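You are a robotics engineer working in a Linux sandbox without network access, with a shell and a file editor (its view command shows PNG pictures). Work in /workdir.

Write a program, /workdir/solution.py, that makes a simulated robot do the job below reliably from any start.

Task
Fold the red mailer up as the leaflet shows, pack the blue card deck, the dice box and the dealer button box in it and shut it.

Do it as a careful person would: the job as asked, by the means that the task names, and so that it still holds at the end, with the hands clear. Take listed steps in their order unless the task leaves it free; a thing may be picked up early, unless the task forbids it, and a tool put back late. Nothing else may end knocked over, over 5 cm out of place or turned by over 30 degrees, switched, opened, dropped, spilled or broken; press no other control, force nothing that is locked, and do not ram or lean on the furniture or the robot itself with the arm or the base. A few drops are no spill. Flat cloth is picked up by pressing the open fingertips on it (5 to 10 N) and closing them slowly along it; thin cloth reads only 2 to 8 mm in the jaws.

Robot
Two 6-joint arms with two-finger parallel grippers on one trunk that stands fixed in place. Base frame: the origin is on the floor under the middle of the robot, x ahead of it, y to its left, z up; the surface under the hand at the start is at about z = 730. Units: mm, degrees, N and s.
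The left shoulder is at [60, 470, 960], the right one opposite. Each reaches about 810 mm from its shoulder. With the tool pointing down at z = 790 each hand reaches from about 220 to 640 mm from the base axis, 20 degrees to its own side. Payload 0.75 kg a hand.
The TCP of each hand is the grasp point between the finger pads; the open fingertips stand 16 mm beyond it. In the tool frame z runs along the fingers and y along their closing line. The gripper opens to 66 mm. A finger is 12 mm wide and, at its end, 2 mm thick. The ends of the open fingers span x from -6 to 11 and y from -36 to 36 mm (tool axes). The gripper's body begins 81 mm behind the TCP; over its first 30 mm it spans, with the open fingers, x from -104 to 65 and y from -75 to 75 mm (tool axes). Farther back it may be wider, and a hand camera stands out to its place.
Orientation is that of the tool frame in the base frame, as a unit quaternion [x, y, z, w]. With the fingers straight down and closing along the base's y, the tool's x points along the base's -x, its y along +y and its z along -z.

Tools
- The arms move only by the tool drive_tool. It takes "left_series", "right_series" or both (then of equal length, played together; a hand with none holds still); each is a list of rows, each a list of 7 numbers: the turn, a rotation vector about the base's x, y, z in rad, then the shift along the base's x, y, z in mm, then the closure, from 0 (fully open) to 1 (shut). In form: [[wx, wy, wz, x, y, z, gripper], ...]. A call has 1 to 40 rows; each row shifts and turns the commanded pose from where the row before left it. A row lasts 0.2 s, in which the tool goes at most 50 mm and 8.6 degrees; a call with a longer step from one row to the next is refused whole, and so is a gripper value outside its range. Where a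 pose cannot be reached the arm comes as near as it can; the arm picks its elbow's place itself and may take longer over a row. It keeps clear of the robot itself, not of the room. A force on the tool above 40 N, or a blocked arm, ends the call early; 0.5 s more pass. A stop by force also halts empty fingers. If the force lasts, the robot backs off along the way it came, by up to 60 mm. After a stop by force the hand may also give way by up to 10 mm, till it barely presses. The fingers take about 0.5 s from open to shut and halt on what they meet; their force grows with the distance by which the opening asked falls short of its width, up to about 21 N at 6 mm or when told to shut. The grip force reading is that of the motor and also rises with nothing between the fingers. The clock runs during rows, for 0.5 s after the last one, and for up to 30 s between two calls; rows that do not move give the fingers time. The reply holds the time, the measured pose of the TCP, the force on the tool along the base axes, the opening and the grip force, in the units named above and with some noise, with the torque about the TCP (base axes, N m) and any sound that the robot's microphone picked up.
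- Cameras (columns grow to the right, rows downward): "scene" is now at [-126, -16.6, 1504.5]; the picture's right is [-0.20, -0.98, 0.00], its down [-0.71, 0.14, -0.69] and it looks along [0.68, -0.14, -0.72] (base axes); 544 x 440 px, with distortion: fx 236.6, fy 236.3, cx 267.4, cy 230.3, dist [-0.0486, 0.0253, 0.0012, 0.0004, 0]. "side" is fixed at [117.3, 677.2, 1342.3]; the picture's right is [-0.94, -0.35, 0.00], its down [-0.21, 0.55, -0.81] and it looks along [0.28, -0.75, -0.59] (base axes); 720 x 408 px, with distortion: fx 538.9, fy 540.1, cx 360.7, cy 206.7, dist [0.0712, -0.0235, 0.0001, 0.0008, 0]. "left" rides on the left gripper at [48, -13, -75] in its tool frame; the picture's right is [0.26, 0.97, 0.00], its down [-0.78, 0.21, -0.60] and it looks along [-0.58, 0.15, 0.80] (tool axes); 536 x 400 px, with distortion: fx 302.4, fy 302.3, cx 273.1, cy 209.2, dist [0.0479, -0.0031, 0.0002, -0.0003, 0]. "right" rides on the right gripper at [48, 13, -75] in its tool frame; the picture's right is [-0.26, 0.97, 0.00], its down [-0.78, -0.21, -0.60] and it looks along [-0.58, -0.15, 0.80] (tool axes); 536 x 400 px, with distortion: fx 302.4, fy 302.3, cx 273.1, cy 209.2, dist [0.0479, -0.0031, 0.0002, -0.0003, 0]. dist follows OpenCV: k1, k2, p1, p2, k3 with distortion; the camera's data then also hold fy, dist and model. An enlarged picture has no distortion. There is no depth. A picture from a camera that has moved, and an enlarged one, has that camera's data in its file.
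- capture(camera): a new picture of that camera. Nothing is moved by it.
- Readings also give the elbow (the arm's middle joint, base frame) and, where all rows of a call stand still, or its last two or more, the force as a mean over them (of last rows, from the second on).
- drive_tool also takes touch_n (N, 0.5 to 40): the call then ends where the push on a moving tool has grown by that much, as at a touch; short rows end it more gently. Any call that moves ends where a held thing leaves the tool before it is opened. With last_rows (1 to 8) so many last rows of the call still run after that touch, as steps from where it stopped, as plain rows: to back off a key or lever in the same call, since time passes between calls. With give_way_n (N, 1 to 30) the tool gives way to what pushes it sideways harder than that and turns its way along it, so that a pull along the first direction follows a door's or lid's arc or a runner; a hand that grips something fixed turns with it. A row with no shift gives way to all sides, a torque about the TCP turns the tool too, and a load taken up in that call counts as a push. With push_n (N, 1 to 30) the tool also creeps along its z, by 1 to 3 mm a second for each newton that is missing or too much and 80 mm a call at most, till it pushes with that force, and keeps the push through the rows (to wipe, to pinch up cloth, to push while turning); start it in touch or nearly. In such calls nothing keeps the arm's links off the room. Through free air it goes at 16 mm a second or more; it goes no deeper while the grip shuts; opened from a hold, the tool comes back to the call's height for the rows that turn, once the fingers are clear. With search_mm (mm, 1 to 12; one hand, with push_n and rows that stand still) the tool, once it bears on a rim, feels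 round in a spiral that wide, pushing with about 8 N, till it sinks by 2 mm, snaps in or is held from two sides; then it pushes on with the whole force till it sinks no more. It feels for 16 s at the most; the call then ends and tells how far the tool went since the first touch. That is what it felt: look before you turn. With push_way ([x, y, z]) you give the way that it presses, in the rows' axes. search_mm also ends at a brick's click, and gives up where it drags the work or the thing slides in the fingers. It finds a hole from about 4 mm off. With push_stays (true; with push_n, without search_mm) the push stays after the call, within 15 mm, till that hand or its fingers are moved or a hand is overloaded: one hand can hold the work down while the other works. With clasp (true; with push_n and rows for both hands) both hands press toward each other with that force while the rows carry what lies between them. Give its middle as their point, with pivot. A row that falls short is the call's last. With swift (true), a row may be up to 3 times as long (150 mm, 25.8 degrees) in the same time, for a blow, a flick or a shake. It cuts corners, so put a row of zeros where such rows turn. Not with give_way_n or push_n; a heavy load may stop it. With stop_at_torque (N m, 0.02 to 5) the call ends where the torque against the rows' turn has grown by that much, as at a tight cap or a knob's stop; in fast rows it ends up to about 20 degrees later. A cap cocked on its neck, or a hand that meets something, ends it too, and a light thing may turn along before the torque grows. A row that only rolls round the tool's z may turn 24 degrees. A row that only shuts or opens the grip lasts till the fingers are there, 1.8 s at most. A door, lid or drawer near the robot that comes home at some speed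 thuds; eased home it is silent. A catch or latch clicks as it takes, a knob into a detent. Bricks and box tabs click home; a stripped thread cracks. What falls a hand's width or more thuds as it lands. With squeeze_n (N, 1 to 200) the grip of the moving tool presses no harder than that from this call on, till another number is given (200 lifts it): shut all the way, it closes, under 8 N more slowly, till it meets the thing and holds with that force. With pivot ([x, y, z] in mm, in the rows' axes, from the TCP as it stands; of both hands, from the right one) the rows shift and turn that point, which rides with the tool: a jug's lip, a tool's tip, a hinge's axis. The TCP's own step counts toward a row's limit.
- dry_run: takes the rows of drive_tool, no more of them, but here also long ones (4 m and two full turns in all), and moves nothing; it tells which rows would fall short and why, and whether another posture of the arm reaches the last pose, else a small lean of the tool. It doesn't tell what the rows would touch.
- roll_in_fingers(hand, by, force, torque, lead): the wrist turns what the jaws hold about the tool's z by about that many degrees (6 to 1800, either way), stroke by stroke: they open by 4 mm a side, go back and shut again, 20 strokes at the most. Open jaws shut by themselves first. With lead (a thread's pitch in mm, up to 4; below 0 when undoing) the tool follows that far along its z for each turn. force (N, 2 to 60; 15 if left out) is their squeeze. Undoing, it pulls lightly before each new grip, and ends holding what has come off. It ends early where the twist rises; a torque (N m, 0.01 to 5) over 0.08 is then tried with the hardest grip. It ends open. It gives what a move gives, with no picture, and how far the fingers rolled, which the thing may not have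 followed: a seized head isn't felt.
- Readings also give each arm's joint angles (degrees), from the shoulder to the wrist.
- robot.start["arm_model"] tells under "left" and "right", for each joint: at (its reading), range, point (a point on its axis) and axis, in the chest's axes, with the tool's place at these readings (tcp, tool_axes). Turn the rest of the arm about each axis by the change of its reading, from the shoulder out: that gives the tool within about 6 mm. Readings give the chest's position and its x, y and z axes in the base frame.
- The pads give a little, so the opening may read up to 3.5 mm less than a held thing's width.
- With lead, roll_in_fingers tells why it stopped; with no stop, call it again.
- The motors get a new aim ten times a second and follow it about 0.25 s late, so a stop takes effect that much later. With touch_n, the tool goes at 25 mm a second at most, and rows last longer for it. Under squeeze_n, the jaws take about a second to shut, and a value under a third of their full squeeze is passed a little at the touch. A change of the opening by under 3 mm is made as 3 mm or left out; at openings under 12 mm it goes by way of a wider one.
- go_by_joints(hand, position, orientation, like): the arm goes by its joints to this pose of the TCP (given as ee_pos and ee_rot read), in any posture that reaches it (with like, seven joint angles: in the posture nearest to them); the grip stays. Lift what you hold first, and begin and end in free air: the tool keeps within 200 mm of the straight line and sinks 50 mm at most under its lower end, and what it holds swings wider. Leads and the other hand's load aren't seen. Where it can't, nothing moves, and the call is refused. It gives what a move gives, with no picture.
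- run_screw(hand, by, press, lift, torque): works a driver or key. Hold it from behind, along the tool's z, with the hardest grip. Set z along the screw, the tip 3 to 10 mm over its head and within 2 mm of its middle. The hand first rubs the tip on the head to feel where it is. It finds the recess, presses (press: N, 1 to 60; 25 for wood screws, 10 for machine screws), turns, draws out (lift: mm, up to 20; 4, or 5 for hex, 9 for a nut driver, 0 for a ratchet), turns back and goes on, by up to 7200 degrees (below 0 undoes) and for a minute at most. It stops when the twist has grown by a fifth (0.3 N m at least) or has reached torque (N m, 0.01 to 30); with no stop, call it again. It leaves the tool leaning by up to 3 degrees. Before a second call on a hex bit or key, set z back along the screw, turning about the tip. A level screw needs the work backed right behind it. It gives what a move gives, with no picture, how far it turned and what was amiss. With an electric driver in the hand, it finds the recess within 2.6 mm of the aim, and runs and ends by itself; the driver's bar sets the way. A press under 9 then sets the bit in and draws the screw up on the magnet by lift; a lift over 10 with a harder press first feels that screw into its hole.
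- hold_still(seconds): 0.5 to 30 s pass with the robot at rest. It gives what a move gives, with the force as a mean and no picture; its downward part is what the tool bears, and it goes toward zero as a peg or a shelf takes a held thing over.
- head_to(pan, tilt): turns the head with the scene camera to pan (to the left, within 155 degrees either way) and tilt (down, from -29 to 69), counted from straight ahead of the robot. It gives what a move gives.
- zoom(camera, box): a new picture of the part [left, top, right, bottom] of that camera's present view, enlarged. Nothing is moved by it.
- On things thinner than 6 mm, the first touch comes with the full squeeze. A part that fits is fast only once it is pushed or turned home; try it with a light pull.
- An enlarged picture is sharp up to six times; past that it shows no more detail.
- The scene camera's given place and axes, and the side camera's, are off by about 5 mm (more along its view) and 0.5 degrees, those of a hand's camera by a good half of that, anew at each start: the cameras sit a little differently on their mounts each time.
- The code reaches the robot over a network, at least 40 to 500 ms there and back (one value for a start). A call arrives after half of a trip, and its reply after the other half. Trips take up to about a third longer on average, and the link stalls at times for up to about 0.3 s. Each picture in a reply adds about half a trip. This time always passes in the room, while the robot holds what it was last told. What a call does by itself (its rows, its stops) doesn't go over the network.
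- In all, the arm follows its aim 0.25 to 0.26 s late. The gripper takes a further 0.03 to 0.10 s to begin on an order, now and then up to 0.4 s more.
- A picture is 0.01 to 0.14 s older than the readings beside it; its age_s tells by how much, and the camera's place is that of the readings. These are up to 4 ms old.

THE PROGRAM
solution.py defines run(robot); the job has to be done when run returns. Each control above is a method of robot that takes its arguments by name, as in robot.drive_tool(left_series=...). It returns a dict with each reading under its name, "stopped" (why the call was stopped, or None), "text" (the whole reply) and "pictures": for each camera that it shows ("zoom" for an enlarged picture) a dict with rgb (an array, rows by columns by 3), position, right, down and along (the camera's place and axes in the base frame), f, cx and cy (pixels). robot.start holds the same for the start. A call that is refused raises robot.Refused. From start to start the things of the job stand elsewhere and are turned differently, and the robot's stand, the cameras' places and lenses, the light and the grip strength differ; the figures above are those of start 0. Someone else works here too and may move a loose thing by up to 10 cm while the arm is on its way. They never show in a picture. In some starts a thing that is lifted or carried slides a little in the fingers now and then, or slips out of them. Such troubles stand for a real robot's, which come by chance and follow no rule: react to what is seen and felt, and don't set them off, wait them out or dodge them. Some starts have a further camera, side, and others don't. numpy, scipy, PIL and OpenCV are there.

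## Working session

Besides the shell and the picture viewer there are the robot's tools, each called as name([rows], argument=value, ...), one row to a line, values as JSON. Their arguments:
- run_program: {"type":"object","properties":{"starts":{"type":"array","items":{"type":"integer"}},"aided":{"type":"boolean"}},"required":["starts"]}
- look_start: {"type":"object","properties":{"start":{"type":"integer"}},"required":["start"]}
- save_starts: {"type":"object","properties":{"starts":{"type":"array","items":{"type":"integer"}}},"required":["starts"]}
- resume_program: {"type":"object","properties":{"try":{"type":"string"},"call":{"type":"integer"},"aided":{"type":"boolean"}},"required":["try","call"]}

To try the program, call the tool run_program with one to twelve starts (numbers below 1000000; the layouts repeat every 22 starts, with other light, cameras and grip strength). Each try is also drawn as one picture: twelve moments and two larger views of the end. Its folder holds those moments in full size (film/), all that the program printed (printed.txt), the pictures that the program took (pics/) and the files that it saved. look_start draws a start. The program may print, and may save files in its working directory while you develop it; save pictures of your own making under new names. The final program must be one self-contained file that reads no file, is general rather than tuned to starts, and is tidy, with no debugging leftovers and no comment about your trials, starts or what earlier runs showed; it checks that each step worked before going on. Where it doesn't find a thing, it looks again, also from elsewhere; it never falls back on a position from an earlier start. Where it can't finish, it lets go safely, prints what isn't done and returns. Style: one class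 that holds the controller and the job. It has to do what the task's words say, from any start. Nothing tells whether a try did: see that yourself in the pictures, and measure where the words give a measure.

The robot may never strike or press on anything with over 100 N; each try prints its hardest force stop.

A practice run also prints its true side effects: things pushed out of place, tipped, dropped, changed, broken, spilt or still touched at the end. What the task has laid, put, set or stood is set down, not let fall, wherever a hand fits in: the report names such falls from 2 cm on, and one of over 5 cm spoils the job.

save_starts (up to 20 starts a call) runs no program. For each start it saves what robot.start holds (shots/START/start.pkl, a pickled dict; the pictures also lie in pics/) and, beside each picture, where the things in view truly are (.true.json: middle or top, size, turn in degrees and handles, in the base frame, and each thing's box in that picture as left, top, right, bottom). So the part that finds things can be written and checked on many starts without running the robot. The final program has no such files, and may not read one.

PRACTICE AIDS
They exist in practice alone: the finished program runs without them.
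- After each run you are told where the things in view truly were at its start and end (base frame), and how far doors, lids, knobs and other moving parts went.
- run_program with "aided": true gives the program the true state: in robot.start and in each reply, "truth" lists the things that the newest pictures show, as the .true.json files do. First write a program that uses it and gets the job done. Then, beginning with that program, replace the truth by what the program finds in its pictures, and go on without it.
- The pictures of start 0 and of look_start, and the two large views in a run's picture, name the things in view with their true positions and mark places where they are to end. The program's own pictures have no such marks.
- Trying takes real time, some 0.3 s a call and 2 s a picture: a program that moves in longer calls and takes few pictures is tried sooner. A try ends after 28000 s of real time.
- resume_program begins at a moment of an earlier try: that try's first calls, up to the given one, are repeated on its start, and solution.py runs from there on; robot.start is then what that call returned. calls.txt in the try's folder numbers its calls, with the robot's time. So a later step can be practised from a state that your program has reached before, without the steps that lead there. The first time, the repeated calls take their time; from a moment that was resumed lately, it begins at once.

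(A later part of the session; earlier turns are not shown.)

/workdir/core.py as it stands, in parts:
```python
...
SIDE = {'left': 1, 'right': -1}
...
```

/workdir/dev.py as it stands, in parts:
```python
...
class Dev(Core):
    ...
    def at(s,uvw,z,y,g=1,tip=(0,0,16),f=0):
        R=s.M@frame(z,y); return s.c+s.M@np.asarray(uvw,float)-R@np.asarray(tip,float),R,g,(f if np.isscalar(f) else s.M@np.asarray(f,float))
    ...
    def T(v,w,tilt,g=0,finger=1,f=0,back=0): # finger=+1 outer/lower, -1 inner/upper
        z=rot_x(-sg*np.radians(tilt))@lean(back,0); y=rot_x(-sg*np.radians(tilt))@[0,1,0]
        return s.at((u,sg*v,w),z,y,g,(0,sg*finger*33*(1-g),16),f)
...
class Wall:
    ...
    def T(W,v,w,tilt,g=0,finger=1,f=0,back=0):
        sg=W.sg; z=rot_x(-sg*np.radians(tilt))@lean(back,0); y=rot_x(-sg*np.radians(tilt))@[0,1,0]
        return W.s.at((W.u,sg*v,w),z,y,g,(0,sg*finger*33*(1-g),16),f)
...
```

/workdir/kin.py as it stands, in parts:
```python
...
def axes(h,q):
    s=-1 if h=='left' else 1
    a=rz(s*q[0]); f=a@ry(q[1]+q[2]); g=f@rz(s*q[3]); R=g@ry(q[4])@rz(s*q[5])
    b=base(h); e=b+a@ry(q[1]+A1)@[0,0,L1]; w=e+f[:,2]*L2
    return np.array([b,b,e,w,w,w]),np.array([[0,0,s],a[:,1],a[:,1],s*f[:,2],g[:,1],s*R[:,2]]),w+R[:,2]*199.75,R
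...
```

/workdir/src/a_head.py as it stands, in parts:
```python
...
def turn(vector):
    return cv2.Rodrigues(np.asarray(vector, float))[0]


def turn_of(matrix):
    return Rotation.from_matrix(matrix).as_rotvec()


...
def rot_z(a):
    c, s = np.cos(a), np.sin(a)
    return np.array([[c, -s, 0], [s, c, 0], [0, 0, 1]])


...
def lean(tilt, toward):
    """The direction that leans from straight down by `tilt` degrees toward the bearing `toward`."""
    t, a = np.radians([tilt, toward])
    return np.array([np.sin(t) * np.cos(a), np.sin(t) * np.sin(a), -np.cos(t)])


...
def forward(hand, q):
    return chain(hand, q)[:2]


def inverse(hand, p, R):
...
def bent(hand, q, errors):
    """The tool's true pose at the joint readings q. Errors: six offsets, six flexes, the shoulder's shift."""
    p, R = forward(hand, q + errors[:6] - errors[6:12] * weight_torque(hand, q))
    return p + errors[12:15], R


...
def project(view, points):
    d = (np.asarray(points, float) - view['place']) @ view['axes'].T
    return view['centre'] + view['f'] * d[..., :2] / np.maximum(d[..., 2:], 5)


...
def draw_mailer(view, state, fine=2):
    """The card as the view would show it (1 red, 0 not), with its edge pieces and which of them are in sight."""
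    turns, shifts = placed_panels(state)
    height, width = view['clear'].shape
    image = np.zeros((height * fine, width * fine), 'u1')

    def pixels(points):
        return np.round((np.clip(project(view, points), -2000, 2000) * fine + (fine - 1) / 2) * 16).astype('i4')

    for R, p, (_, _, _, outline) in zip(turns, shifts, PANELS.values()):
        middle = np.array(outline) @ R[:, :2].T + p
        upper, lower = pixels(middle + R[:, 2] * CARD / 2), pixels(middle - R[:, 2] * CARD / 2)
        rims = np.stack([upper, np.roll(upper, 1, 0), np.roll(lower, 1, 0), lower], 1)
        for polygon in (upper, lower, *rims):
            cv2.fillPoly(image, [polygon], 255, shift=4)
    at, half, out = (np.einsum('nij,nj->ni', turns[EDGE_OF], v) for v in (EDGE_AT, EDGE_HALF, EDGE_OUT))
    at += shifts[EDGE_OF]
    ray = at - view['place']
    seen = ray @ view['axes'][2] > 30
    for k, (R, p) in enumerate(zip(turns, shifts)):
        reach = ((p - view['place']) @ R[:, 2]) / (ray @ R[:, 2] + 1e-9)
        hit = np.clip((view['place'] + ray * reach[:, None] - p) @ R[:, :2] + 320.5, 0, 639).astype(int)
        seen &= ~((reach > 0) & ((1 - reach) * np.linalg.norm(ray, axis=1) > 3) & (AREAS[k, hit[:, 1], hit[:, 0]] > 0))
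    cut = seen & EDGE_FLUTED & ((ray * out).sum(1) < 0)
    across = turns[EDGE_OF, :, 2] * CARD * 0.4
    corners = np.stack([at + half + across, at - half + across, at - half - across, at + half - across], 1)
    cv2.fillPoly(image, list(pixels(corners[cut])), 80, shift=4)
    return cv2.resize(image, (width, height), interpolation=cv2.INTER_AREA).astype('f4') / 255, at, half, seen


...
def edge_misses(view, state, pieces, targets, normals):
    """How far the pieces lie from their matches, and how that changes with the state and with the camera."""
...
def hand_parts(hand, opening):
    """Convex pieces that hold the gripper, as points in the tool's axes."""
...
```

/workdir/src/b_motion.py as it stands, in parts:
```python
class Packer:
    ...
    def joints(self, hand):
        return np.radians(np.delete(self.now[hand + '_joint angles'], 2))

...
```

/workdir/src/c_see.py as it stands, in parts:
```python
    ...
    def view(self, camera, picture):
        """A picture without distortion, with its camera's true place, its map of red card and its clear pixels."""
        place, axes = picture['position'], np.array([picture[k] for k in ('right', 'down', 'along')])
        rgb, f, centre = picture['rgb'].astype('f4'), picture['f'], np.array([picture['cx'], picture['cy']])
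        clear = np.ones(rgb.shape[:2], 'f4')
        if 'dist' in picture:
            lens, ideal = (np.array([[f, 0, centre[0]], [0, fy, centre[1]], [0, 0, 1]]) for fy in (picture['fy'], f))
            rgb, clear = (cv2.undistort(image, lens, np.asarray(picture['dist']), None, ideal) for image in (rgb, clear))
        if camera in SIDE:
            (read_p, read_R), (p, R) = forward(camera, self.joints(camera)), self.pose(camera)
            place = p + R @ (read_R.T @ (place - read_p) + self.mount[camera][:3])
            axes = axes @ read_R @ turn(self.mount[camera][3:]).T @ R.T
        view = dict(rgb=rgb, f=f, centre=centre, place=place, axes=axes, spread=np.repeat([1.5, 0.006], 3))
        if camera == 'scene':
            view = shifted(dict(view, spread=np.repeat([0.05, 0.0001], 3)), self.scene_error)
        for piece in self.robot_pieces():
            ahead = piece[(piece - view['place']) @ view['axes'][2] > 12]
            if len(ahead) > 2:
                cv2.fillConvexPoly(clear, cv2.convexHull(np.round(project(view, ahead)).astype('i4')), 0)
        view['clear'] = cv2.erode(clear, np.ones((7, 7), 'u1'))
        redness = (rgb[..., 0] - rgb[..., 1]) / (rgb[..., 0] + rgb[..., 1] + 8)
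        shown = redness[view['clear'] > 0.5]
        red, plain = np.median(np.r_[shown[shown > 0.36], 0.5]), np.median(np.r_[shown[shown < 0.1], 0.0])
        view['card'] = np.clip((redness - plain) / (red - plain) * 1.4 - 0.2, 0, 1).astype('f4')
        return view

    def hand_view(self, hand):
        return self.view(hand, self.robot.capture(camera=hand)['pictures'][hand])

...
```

View /tmp/a.png

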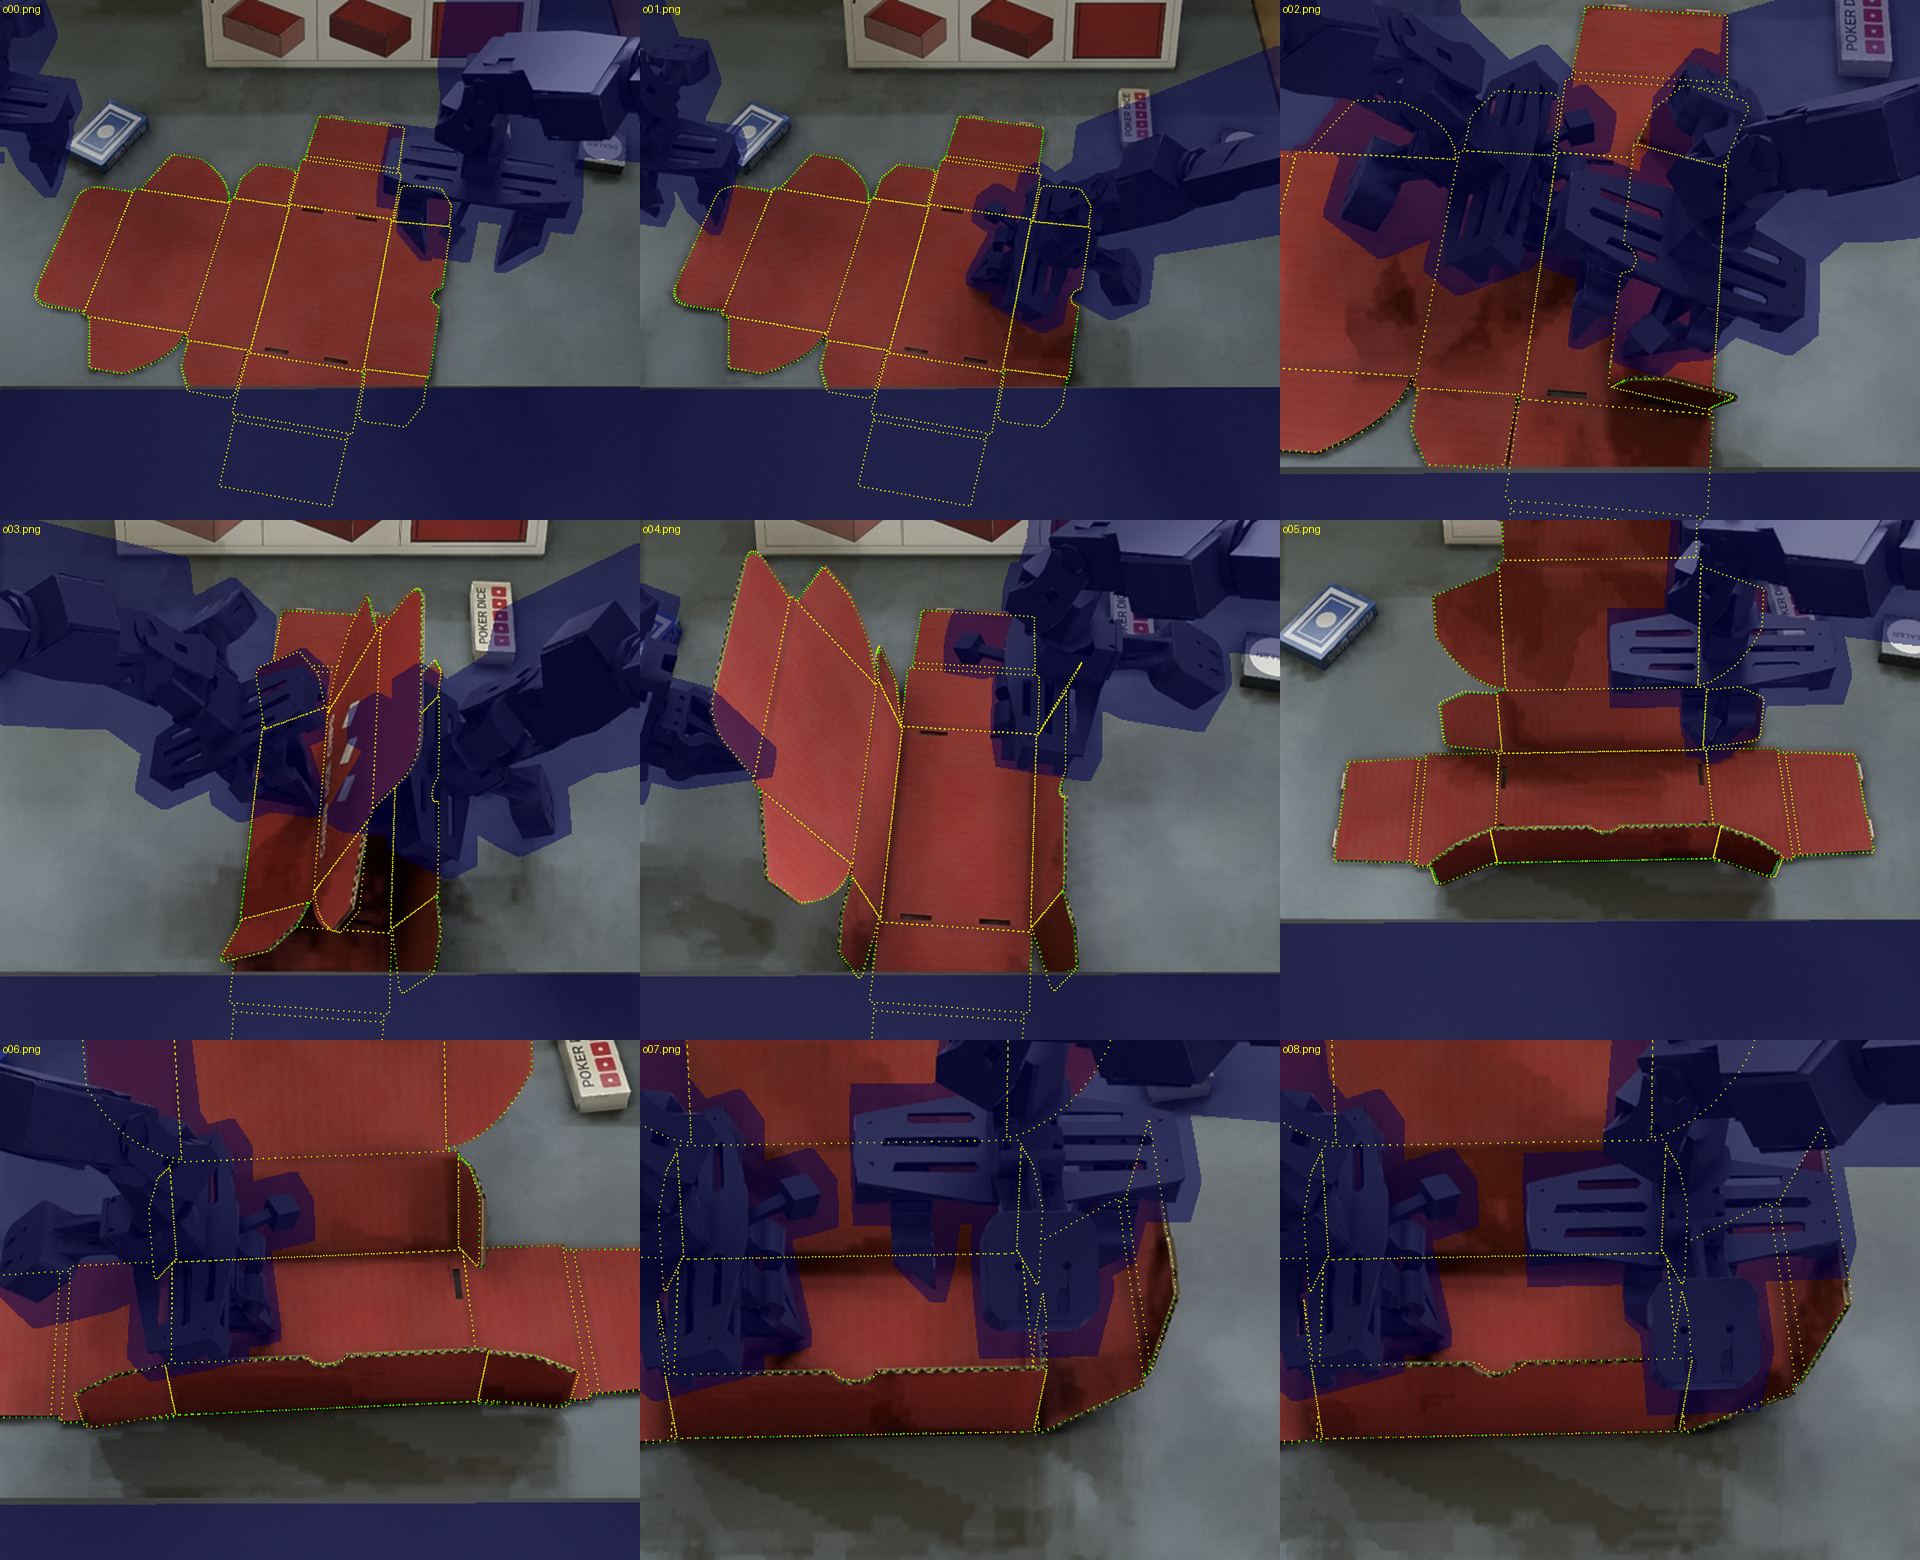

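```bash
cd /workdir
cat > /tmp/t3.py <<'E'
import sys,time,pickle,glob
exec(''.join(open(f'/workdir/src/{f}.py').read() for f in('a_head','b_motion','c_see')))
np.set_printoptions(precision=1,suppress=True,linewidth=200)
h='left'; W=[]
for r in ('020','023','026','027','030','035','043','044','046','048'):
    for l in pickle.load(open(f'/workdir/runs/{r}_start0/log.pkl','rb')):
        if l[0]=='move':
            for k in SIDE:
                if k+'_series' in l[1] and l[3][k+'_ee_pos'][2]<900: W.append(np.radians(np.delete(l[3][k+'_joint angles'],2)))
W=np.array(W); print(len(W),np.degrees(W.min(0)),np.degrees(W.max(0)))
st=pickle.load(open('/workdir/shots/0/start.pkl','rb')); p=st['pictures'][h]; tp,tR=forward(h,np.radians(np.delete(st[h+'_joint angles'],2)))
cp=tR.T@(p['position']-tp); cA=np.array([p[k] for k in('right','down','along')])@tR
SIG=np.r_[np.radians([2]*6),np.radians([.01,.15,.15,.4,.4,.4]),2,2,2,2.5,2.5,2.5,np.radians([.35]*3)]
def campose(q,e):
    p,R=bent(h,q,e[:15]); return p+R@(cp+e[15:18]),R@turn(e[18:21])
def jac(f):
    p0,R0=f(np.zeros(21)); J=[]
    for i in range(21):
        e=np.zeros(21); e[i]=SIG[i]*.01; p,R=f(e); J.append(np.r_[p-p0,turn_of(R@R0.T)]*100)
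    return np.array(J).T
def tip(q,e):
    p,R=bent(h,q,e[:15]); return p+R[:,2]*16,R
JW=np.vstack([jac(lambda e:tip(q,e))[:3] for q in W[::4]]); Q=JW.T@JW/len(JW)*3
rng=np.random.default_rng(1); C=[]
def ok(p,R):
    for dy in(-60,0,60):
        q=inverse(h,p+[0,dy,0],R); d=np.degrees(q)
        if not(abs(d[3])<130 and abs(d[5])<160 and 28<d[4]<115 and d[2]>45 and d[1]<60): return False
    P=np.vstack(hand_parts(h,66))@R.T+p
    return P[:,2].min()>795 and P[:,0].min()>215 and P[:,0].max()<585 and P[:,1].min()>-170
while len(C)<1500:
    t,a,b=int(rng.integers(0,17))*5,int(rng.integers(-18,18))*10,int(rng.integers(-18,18))*10
    Rm=turn(np.cross([0,0,-1],lean(t,a))/max(np.sin(np.radians(t)),1e-9)*np.radians(t))@rot_z(np.radians(b))@np.diag([-1,1,-1.])
    p=np.array([rng.integers(24,54)*10,rng.integers(-10,30)*10,rng.integers(82,96)*10.])
    place=p+Rm@cp; axes=cA@Rm.T
    if axes[2,2]>-.5 or not ok(p,Rm): continue
    hit=place+axes[2]*(730-place[2])/axes[2,2]
    if np.hypot(hit[0]-370,hit[1])>110 or place[2]<930: continue
    q=inverse(h,p,Rm); v=dict(place=place,axes=axes,f=302.,centre=np.array([273.,209]),clear=np.ones((400,536),'f4'))
    info=[]
    for x0 in((300,-50,-30),(340,40,25),(280,0,0)):
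        x=np.r_[x0,np.zeros(16)]; dr,at,half,seen=draw_mailer(v,x,1); uv=project(v,at)
        out=np.array([cv2.pointPolygonTest(np.array([(0,0),(536,0),(536,400),(0,400)],'f4'),tuple(map(float,u)),False)>0 for u in uv])&seen&(at[:,0]>215)&(uv[:,1]<300)
        ij=np.clip(project(v,at+np.einsum('ij,nj->ni',rot_z(np.radians(x0[2])),EDGE_OUT)*4).round().astype(int),0,[535,399]); out&=dr[ij[:,1],ij[:,0]]<.3
        pc=np.nonzero(out)[0]; n=(project(v,at[pc]+half[pc])-uv[pc])[:,::-1]*[1,-1]; n/=np.linalg.norm(n,axis=1,keepdims=True)
        Jc=edge_misses(v,x,pc,uv[pc],n)[2]; info.append(np.linalg.inv(Jc.T@Jc*.25+np.diag([1e-3]*3+[100]*3)))
    cov=np.mean(info,0)+np.diag([.5**2]*3+[np.radians(.12)**2]*3); J=jac(lambda e:campose(q,e))
    C.append(((t,a,b,*p.astype(int).tolist()),q,J.T@np.linalg.inv(cov)@J,p,Rm))
def cost(S): return np.sqrt(np.trace(Q@np.linalg.inv(np.eye(21)+sum(C[i][2] for i in S))))
for n in(5,7,9):
    S=list(range(n))
    for it in range(3):
        for k in range(n): S[k]=min(range(len(C)),key=lambda i:cost(S[:k]+[i]+S[k+1:])+(i in S[:k]+S[k+1:]))
    print(n,cost(S))
    for i in sorted(S,key=lambda i:C[i][1][5]): print('  ',C[i][0],np.degrees(C[i][1]),C[i][4][:,2].round(2),C[i][4][:,1].round(2))
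E
time python /tmp/t3.py
```

```text
374 [   0.8    1.1   50.3  -43.4   17.9 -152.2] [ 80.5  59.9 143.  160.7  90.8 175.2]
5 1.1116362998918565
   (5, -70, 170, 400, 60, 890) [  49.7   36.4   68.5    1.8   70.5 -140.9] [ 0.  -0.1 -1. ] [-0.2 -1.   0.1]
   (45, 40, -140, 390, 100, 850) [ 64.3  43.3  75.9 -44.3  78.9 -59.6] [ 0.5  0.5 -0.7] [ 0.6 -0.8  0. ]
   (30, -90, -50, 320, 170, 880) [ 37.6   7.9 122.8  40.9  37.2 -43. ] [ 0.  -0.5 -0.9] [ 0.8  0.6 -0.3]
   (80, -70, 140, 420, 280, 890) [  1.   25.7 133.1 106.1  73.2  50.7] [ 0.3 -0.9 -0.2] [-0.8 -0.4  0.5]
   (10, -90, 10, 290, -10, 860) [62.7 35.5 76.5  5.3 59.2 70.3] [ 0.  -0.2 -1. ] [-0.2  1.  -0.2]
7 0.9452213279345895
   (5, -50, -170, 430, 100, 900) [  44.8   33.6   71.3    0.5   70.  -125.3] [ 0.1 -0.1 -1. ] [ 0.2 -1.   0.1]
   (45, 40, -140, 390, 100, 850) [ 64.3  43.3  75.9 -44.3  78.9 -59.6] [ 0.5  0.5 -0.7] [ 0.6 -0.8  0. ]
   (30, -90, -50, 320, 170, 880) [ 37.6   7.9 122.8  40.9  37.2 -43. ] [ 0.  -0.5 -0.9] [ 0.8  0.6 -0.3]
   (80, -100, 30, 310, 270, 890) [  1.3  25.  134.9  78.4  83.6 -30. ] [-0.2 -1.  -0.2] [-0.6  0.2 -0.8]
   (50, -150, 20, 390, 110, 850) [31.5 50.6 64.1 42.4 93.6 43.1] [-0.7 -0.4 -0.6] [-0.4  0.9 -0.1]
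   (80, -70, 140, 420, 280, 890) [  1.   25.7 133.1 106.1  73.2  50.7] [ 0.3 -0.9 -0.2] [-0.8 -0.4  0.5]
   (5, -50, 10, 290, 30, 870) [62.8 30.5 82.8 -1.3 61.8 73.4] [ 0.1 -0.1 -1. ] [-0.2  1.  -0.1]
9 0.8434389211366604
   (25, -70, -140, 340, 270, 900) [  25.7   -3.7  131.1   28.8   37.8 -135.1] [ 0.1 -0.4 -0.9] [ 0.6 -0.7  0.4]
   (0, 150, -180, 410, 100, 860) [  46.6   36.9   73.5   -0.    69.7 -133.4] [ 0.  0. -1.] [ 0. -1.  0.]
   (45, 40, -140, 390, 100, 850) [ 64.3  43.3  75.9 -44.3  78.9 -59.6] [ 0.5  0.5 -0.7] [ 0.6 -0.8  0. ]
   (30, -90, -50, 320, 170, 880) [ 37.6   7.9 122.8  40.9  37.2 -43. ] [ 0.  -0.5 -0.9] [ 0.8  0.6 -0.3]
   (80, -100, 30, 310, 270, 890) [  1.3  25.  134.9  78.4  83.6 -30. ] [-0.2 -1.  -0.2] [-0.6  0.2 -0.8]
   (50, -150, 20, 390, 110, 850) [31.5 50.6 64.1 42.4 93.6 43.1] [-0.7 -0.4 -0.6] [-0.4  0.9 -0.1]
   (80, -70, 140, 420, 280, 890) [  1.   25.7 133.1 106.1  73.2  50.7] [ 0.3 -0.9 -0.2] [-0.8 -0.4  0.5]
   (5, -50, 10, 290, 30, 870) [62.8 30.5 82.8 -1.3 61.8 73.4] [ 0.1 -0.1 -1. ] [-0.2  1.  -0.1]
   (45, -80, 120, 480, -20, 860) [ 41.6  45.6  69.2  47.   36.9 130.1] [ 0.1 -0.7 -0.7] [-0.9 -0.4  0.2]
real	1m52.166s
user	1m51.426s
sys	0m0.872s
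```

```bash
cd /workdir && python - <<'E'
import json,glob,numpy as np
for i in range(20):
    T={}
    for f in glob.glob(f'shots/{i}/pics/*.true.json'):
        for t in json.load(open(f))['things']: T[t['name']]=t
    m=T['red mailer']; o=f"{i:2d} box {m['centre'][0]:.0f},{m['centre'][1]:.0f},{(m['yaw']+270)%360-180:.0f} "
    for n,k in(('blue card deck',90),('dice box',0),('dealer button box',0)):
        t=T.get(n); o+=f"| {n[:4]} {t['centre'][0]:.0f},{t['centre'][1]:.0f},{(t['yaw']+k+90)%180-90:.0f} " if t else '| - '
    for n,t in T.items():
        if not n.startswith(('red mailer','blue card','dice','dealer')): o+=f"| {n} {t.get('centre')} {t.get('size')} {t.get('yaw')} {t.get('tilt')}"
    print(o)
E
python - <<'E'
import pickle,numpy as np
for i in range(20):
    s=pickle.load(open(f'/workdir/shots/{i}/start.pkl','rb')); print(i,np.round(s['left_ee_pos']),np.round(s['right_ee_pos']),s['pictures']['scene']['rgb'].shape,round(s['pictures']['scene']['f']),s['pictures']['left']['rgb'].shape,round(s['pictures']['left']['f']),list(s['pictures']))
E
```

```text
 0 box 312,-46,7 | blue 551,270,-11 | dice 527,-207,27 | deal 532,-305,78 
 1 box 331,-42,-20 | blue 550,213,-68 | dice 581,-295,27 | deal 440,-313,-1 
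 2 box 296,-7,30 | blue 459,239,-49 | dice 395,-288,5 | deal 574,-313,63 
 3 box 261,-151,-18 | blue 435,97,12 | dice 556,-379,-16 | deal 379,-431,-25 
 4 box 273,-51,-20 | blue 570,262,42 | dice 559,-289,-64 | deal 305,-308,23 
 5 box 291,-51,-1 | blue 526,190,25 | dice 440,-354,-29 | deal 477,-251,68 
 6 box 277,-158,30 | blue 453,101,-30 | dice 528,-331,83 | deal 400,-409,23 
 7 box 352,54,-40 | blue 563,269,51 | dice 571,-299,-64 | deal 320,-342,-43 
 8 box 313,26,15 | blue 434,261,14 | dice 487,-166,-78 | deal 425,-296,-20 
 9 box 313,-12,-26 | blue 426,323,72 | dice 346,-286,-45 | deal 517,-264,5 
10 box 291,-114,-7 | blue 513,92,16 | dice 549,-316,-57 | deal 404,-350,-47 
11 box 279,-90,-23 | blue 434,173,70 | dice 400,-391,-49 | deal 581,-332,-90 
12 box 264,23,-18 | blue 515,314,-52 | dice 431,-311,71 | deal 515,-197,-17 
13 box 256,11,15 | blue 526,313,49 | dice 535,-213,64 | deal 489,-314,-45 
14 box 264,-138,15 | blue 464,213,68 | dice 441,-311,18 | deal 558,-305,-63 
15 box 300,2,-23 | blue 450,235,-32 | dice 361,-277,-62 | deal 531,-345,57 
16 box 282,-85,6 | blue 555,157,-70 | dice 526,-262,-19 | deal 515,-362,30 
17 box 306,-18,-8 | blue 546,266,-82 | dice 546,-264,-17 | deal 442,-244,76 
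18 box 291,-24,-9 | blue 513,262,35 | dice 578,-252,-34 | deal 402,-305,-48 
19 box 306,-38,-20 | blue 499,248,54 | dice 516,-279,40 | deal 425,-334,-87 
0 [344.  81. 972.] [ 430. -280.  994.] (440, 544, 3) 237 (400, 536, 3) 302 ['scene', 'right', 'left', 'side']
1 [ 282.   64. 1042.] [ 371. -249. 1035.] (440, 544, 3) 246 (400, 536, 3) 302 ['scene', 'right', 'left', 'side']
2 [346.  69. 991.] [ 440. -309. 1037.] (440, 544, 3) 270 (400, 536, 3) 302 ['scene', 'right', 'left', 'side']
3 [286. -26. 931.] [ 352. -428. 1030.] (440, 544, 3) 247 (400, 536, 3) 302 ['scene', 'right', 'left', 'side']
4 [ 340.   96. 1021.] [ 379. -277. 1045.] (440, 544, 3) 259 (400, 536, 3) 302 ['scene', 'right', 'left', 'side']
5 [346.  66. 960.] [ 450. -387. 1056.] (440, 544, 3) 234 (400, 536, 3) 302 ['scene', 'right', 'left', 'side']
6 [287. -23. 972.] [ 362. -426.  994.] (440, 544, 3) 235 (400, 536, 3) 302 ['scene', 'right', 'left', 'side']
7 [ 283.   64. 1048.] [ 350. -228. 1028.] (440, 544, 3) 235 (400, 536, 3) 302 ['scene', 'right', 'left', 'side']
8 [376. 179. 973.] [ 356. -219. 1032.] (440, 544, 3) 264 (400, 536, 3) 302 ['scene', 'right', 'left', 'side']
9 [340.  95. 966.] [ 375. -184.  985.] (440, 544, 3) 238 (400, 536, 3) 302 ['scene', 'right', 'left', 'side']
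10 [ 352.   13. 1003.] [ 379. -337. 1030.] (440, 544, 3) 222 (400, 536, 3) 302 ['scene', 'right', 'left', 'side']
11 [ 286.   41. 1058.] [ 394. -304.  982.] (440, 544, 3) 241 (400, 536, 3) 302 ['scene', 'right', 'left', 'side']
12 [384. 162. 978.] [ 386. -159.  983.] (440, 544, 3) 236 (400, 536, 3) 302 ['scene', 'right', 'left', 'side']
13 [ 330.  127. 1042.] [ 421. -220.  967.] (440, 544, 3) 229 (400, 536, 3) 302 ['scene', 'right', 'left', 'side']
14 [288.  -1. 998.] [ 386. -308.  991.] (440, 544, 3) 249 (400, 536, 3) 302 ['scene', 'right', 'left', 'side']
15 [ 334.  116. 1031.] [ 338. -245. 1036.] (440, 544, 3) 297 (400, 536, 3) 302 ['scene', 'right', 'left', 'side']
16 [348.  51. 980.] [ 392. -290.  990.] (440, 544, 3) 301 (400, 536, 3) 302 ['scene', 'right', 'left', 'side']
17 [394. 140. 965.] [ 347. -232. 1059.] (440, 544, 3) 226 (400, 536, 3) 302 ['scene', 'right', 'left', 'side']
18 [347.  65. 988.] [ 404. -225.  959.] (440, 544, 3) 256 (400, 536, 3) 302 ['scene', 'right', 'left', 'side']
19 [ 282.   64. 1060.] [ 352. -225. 1061.] (440, 544, 3) 264 (400, 536, 3) 302 ['scene', 'right', 'left', 'side']
```

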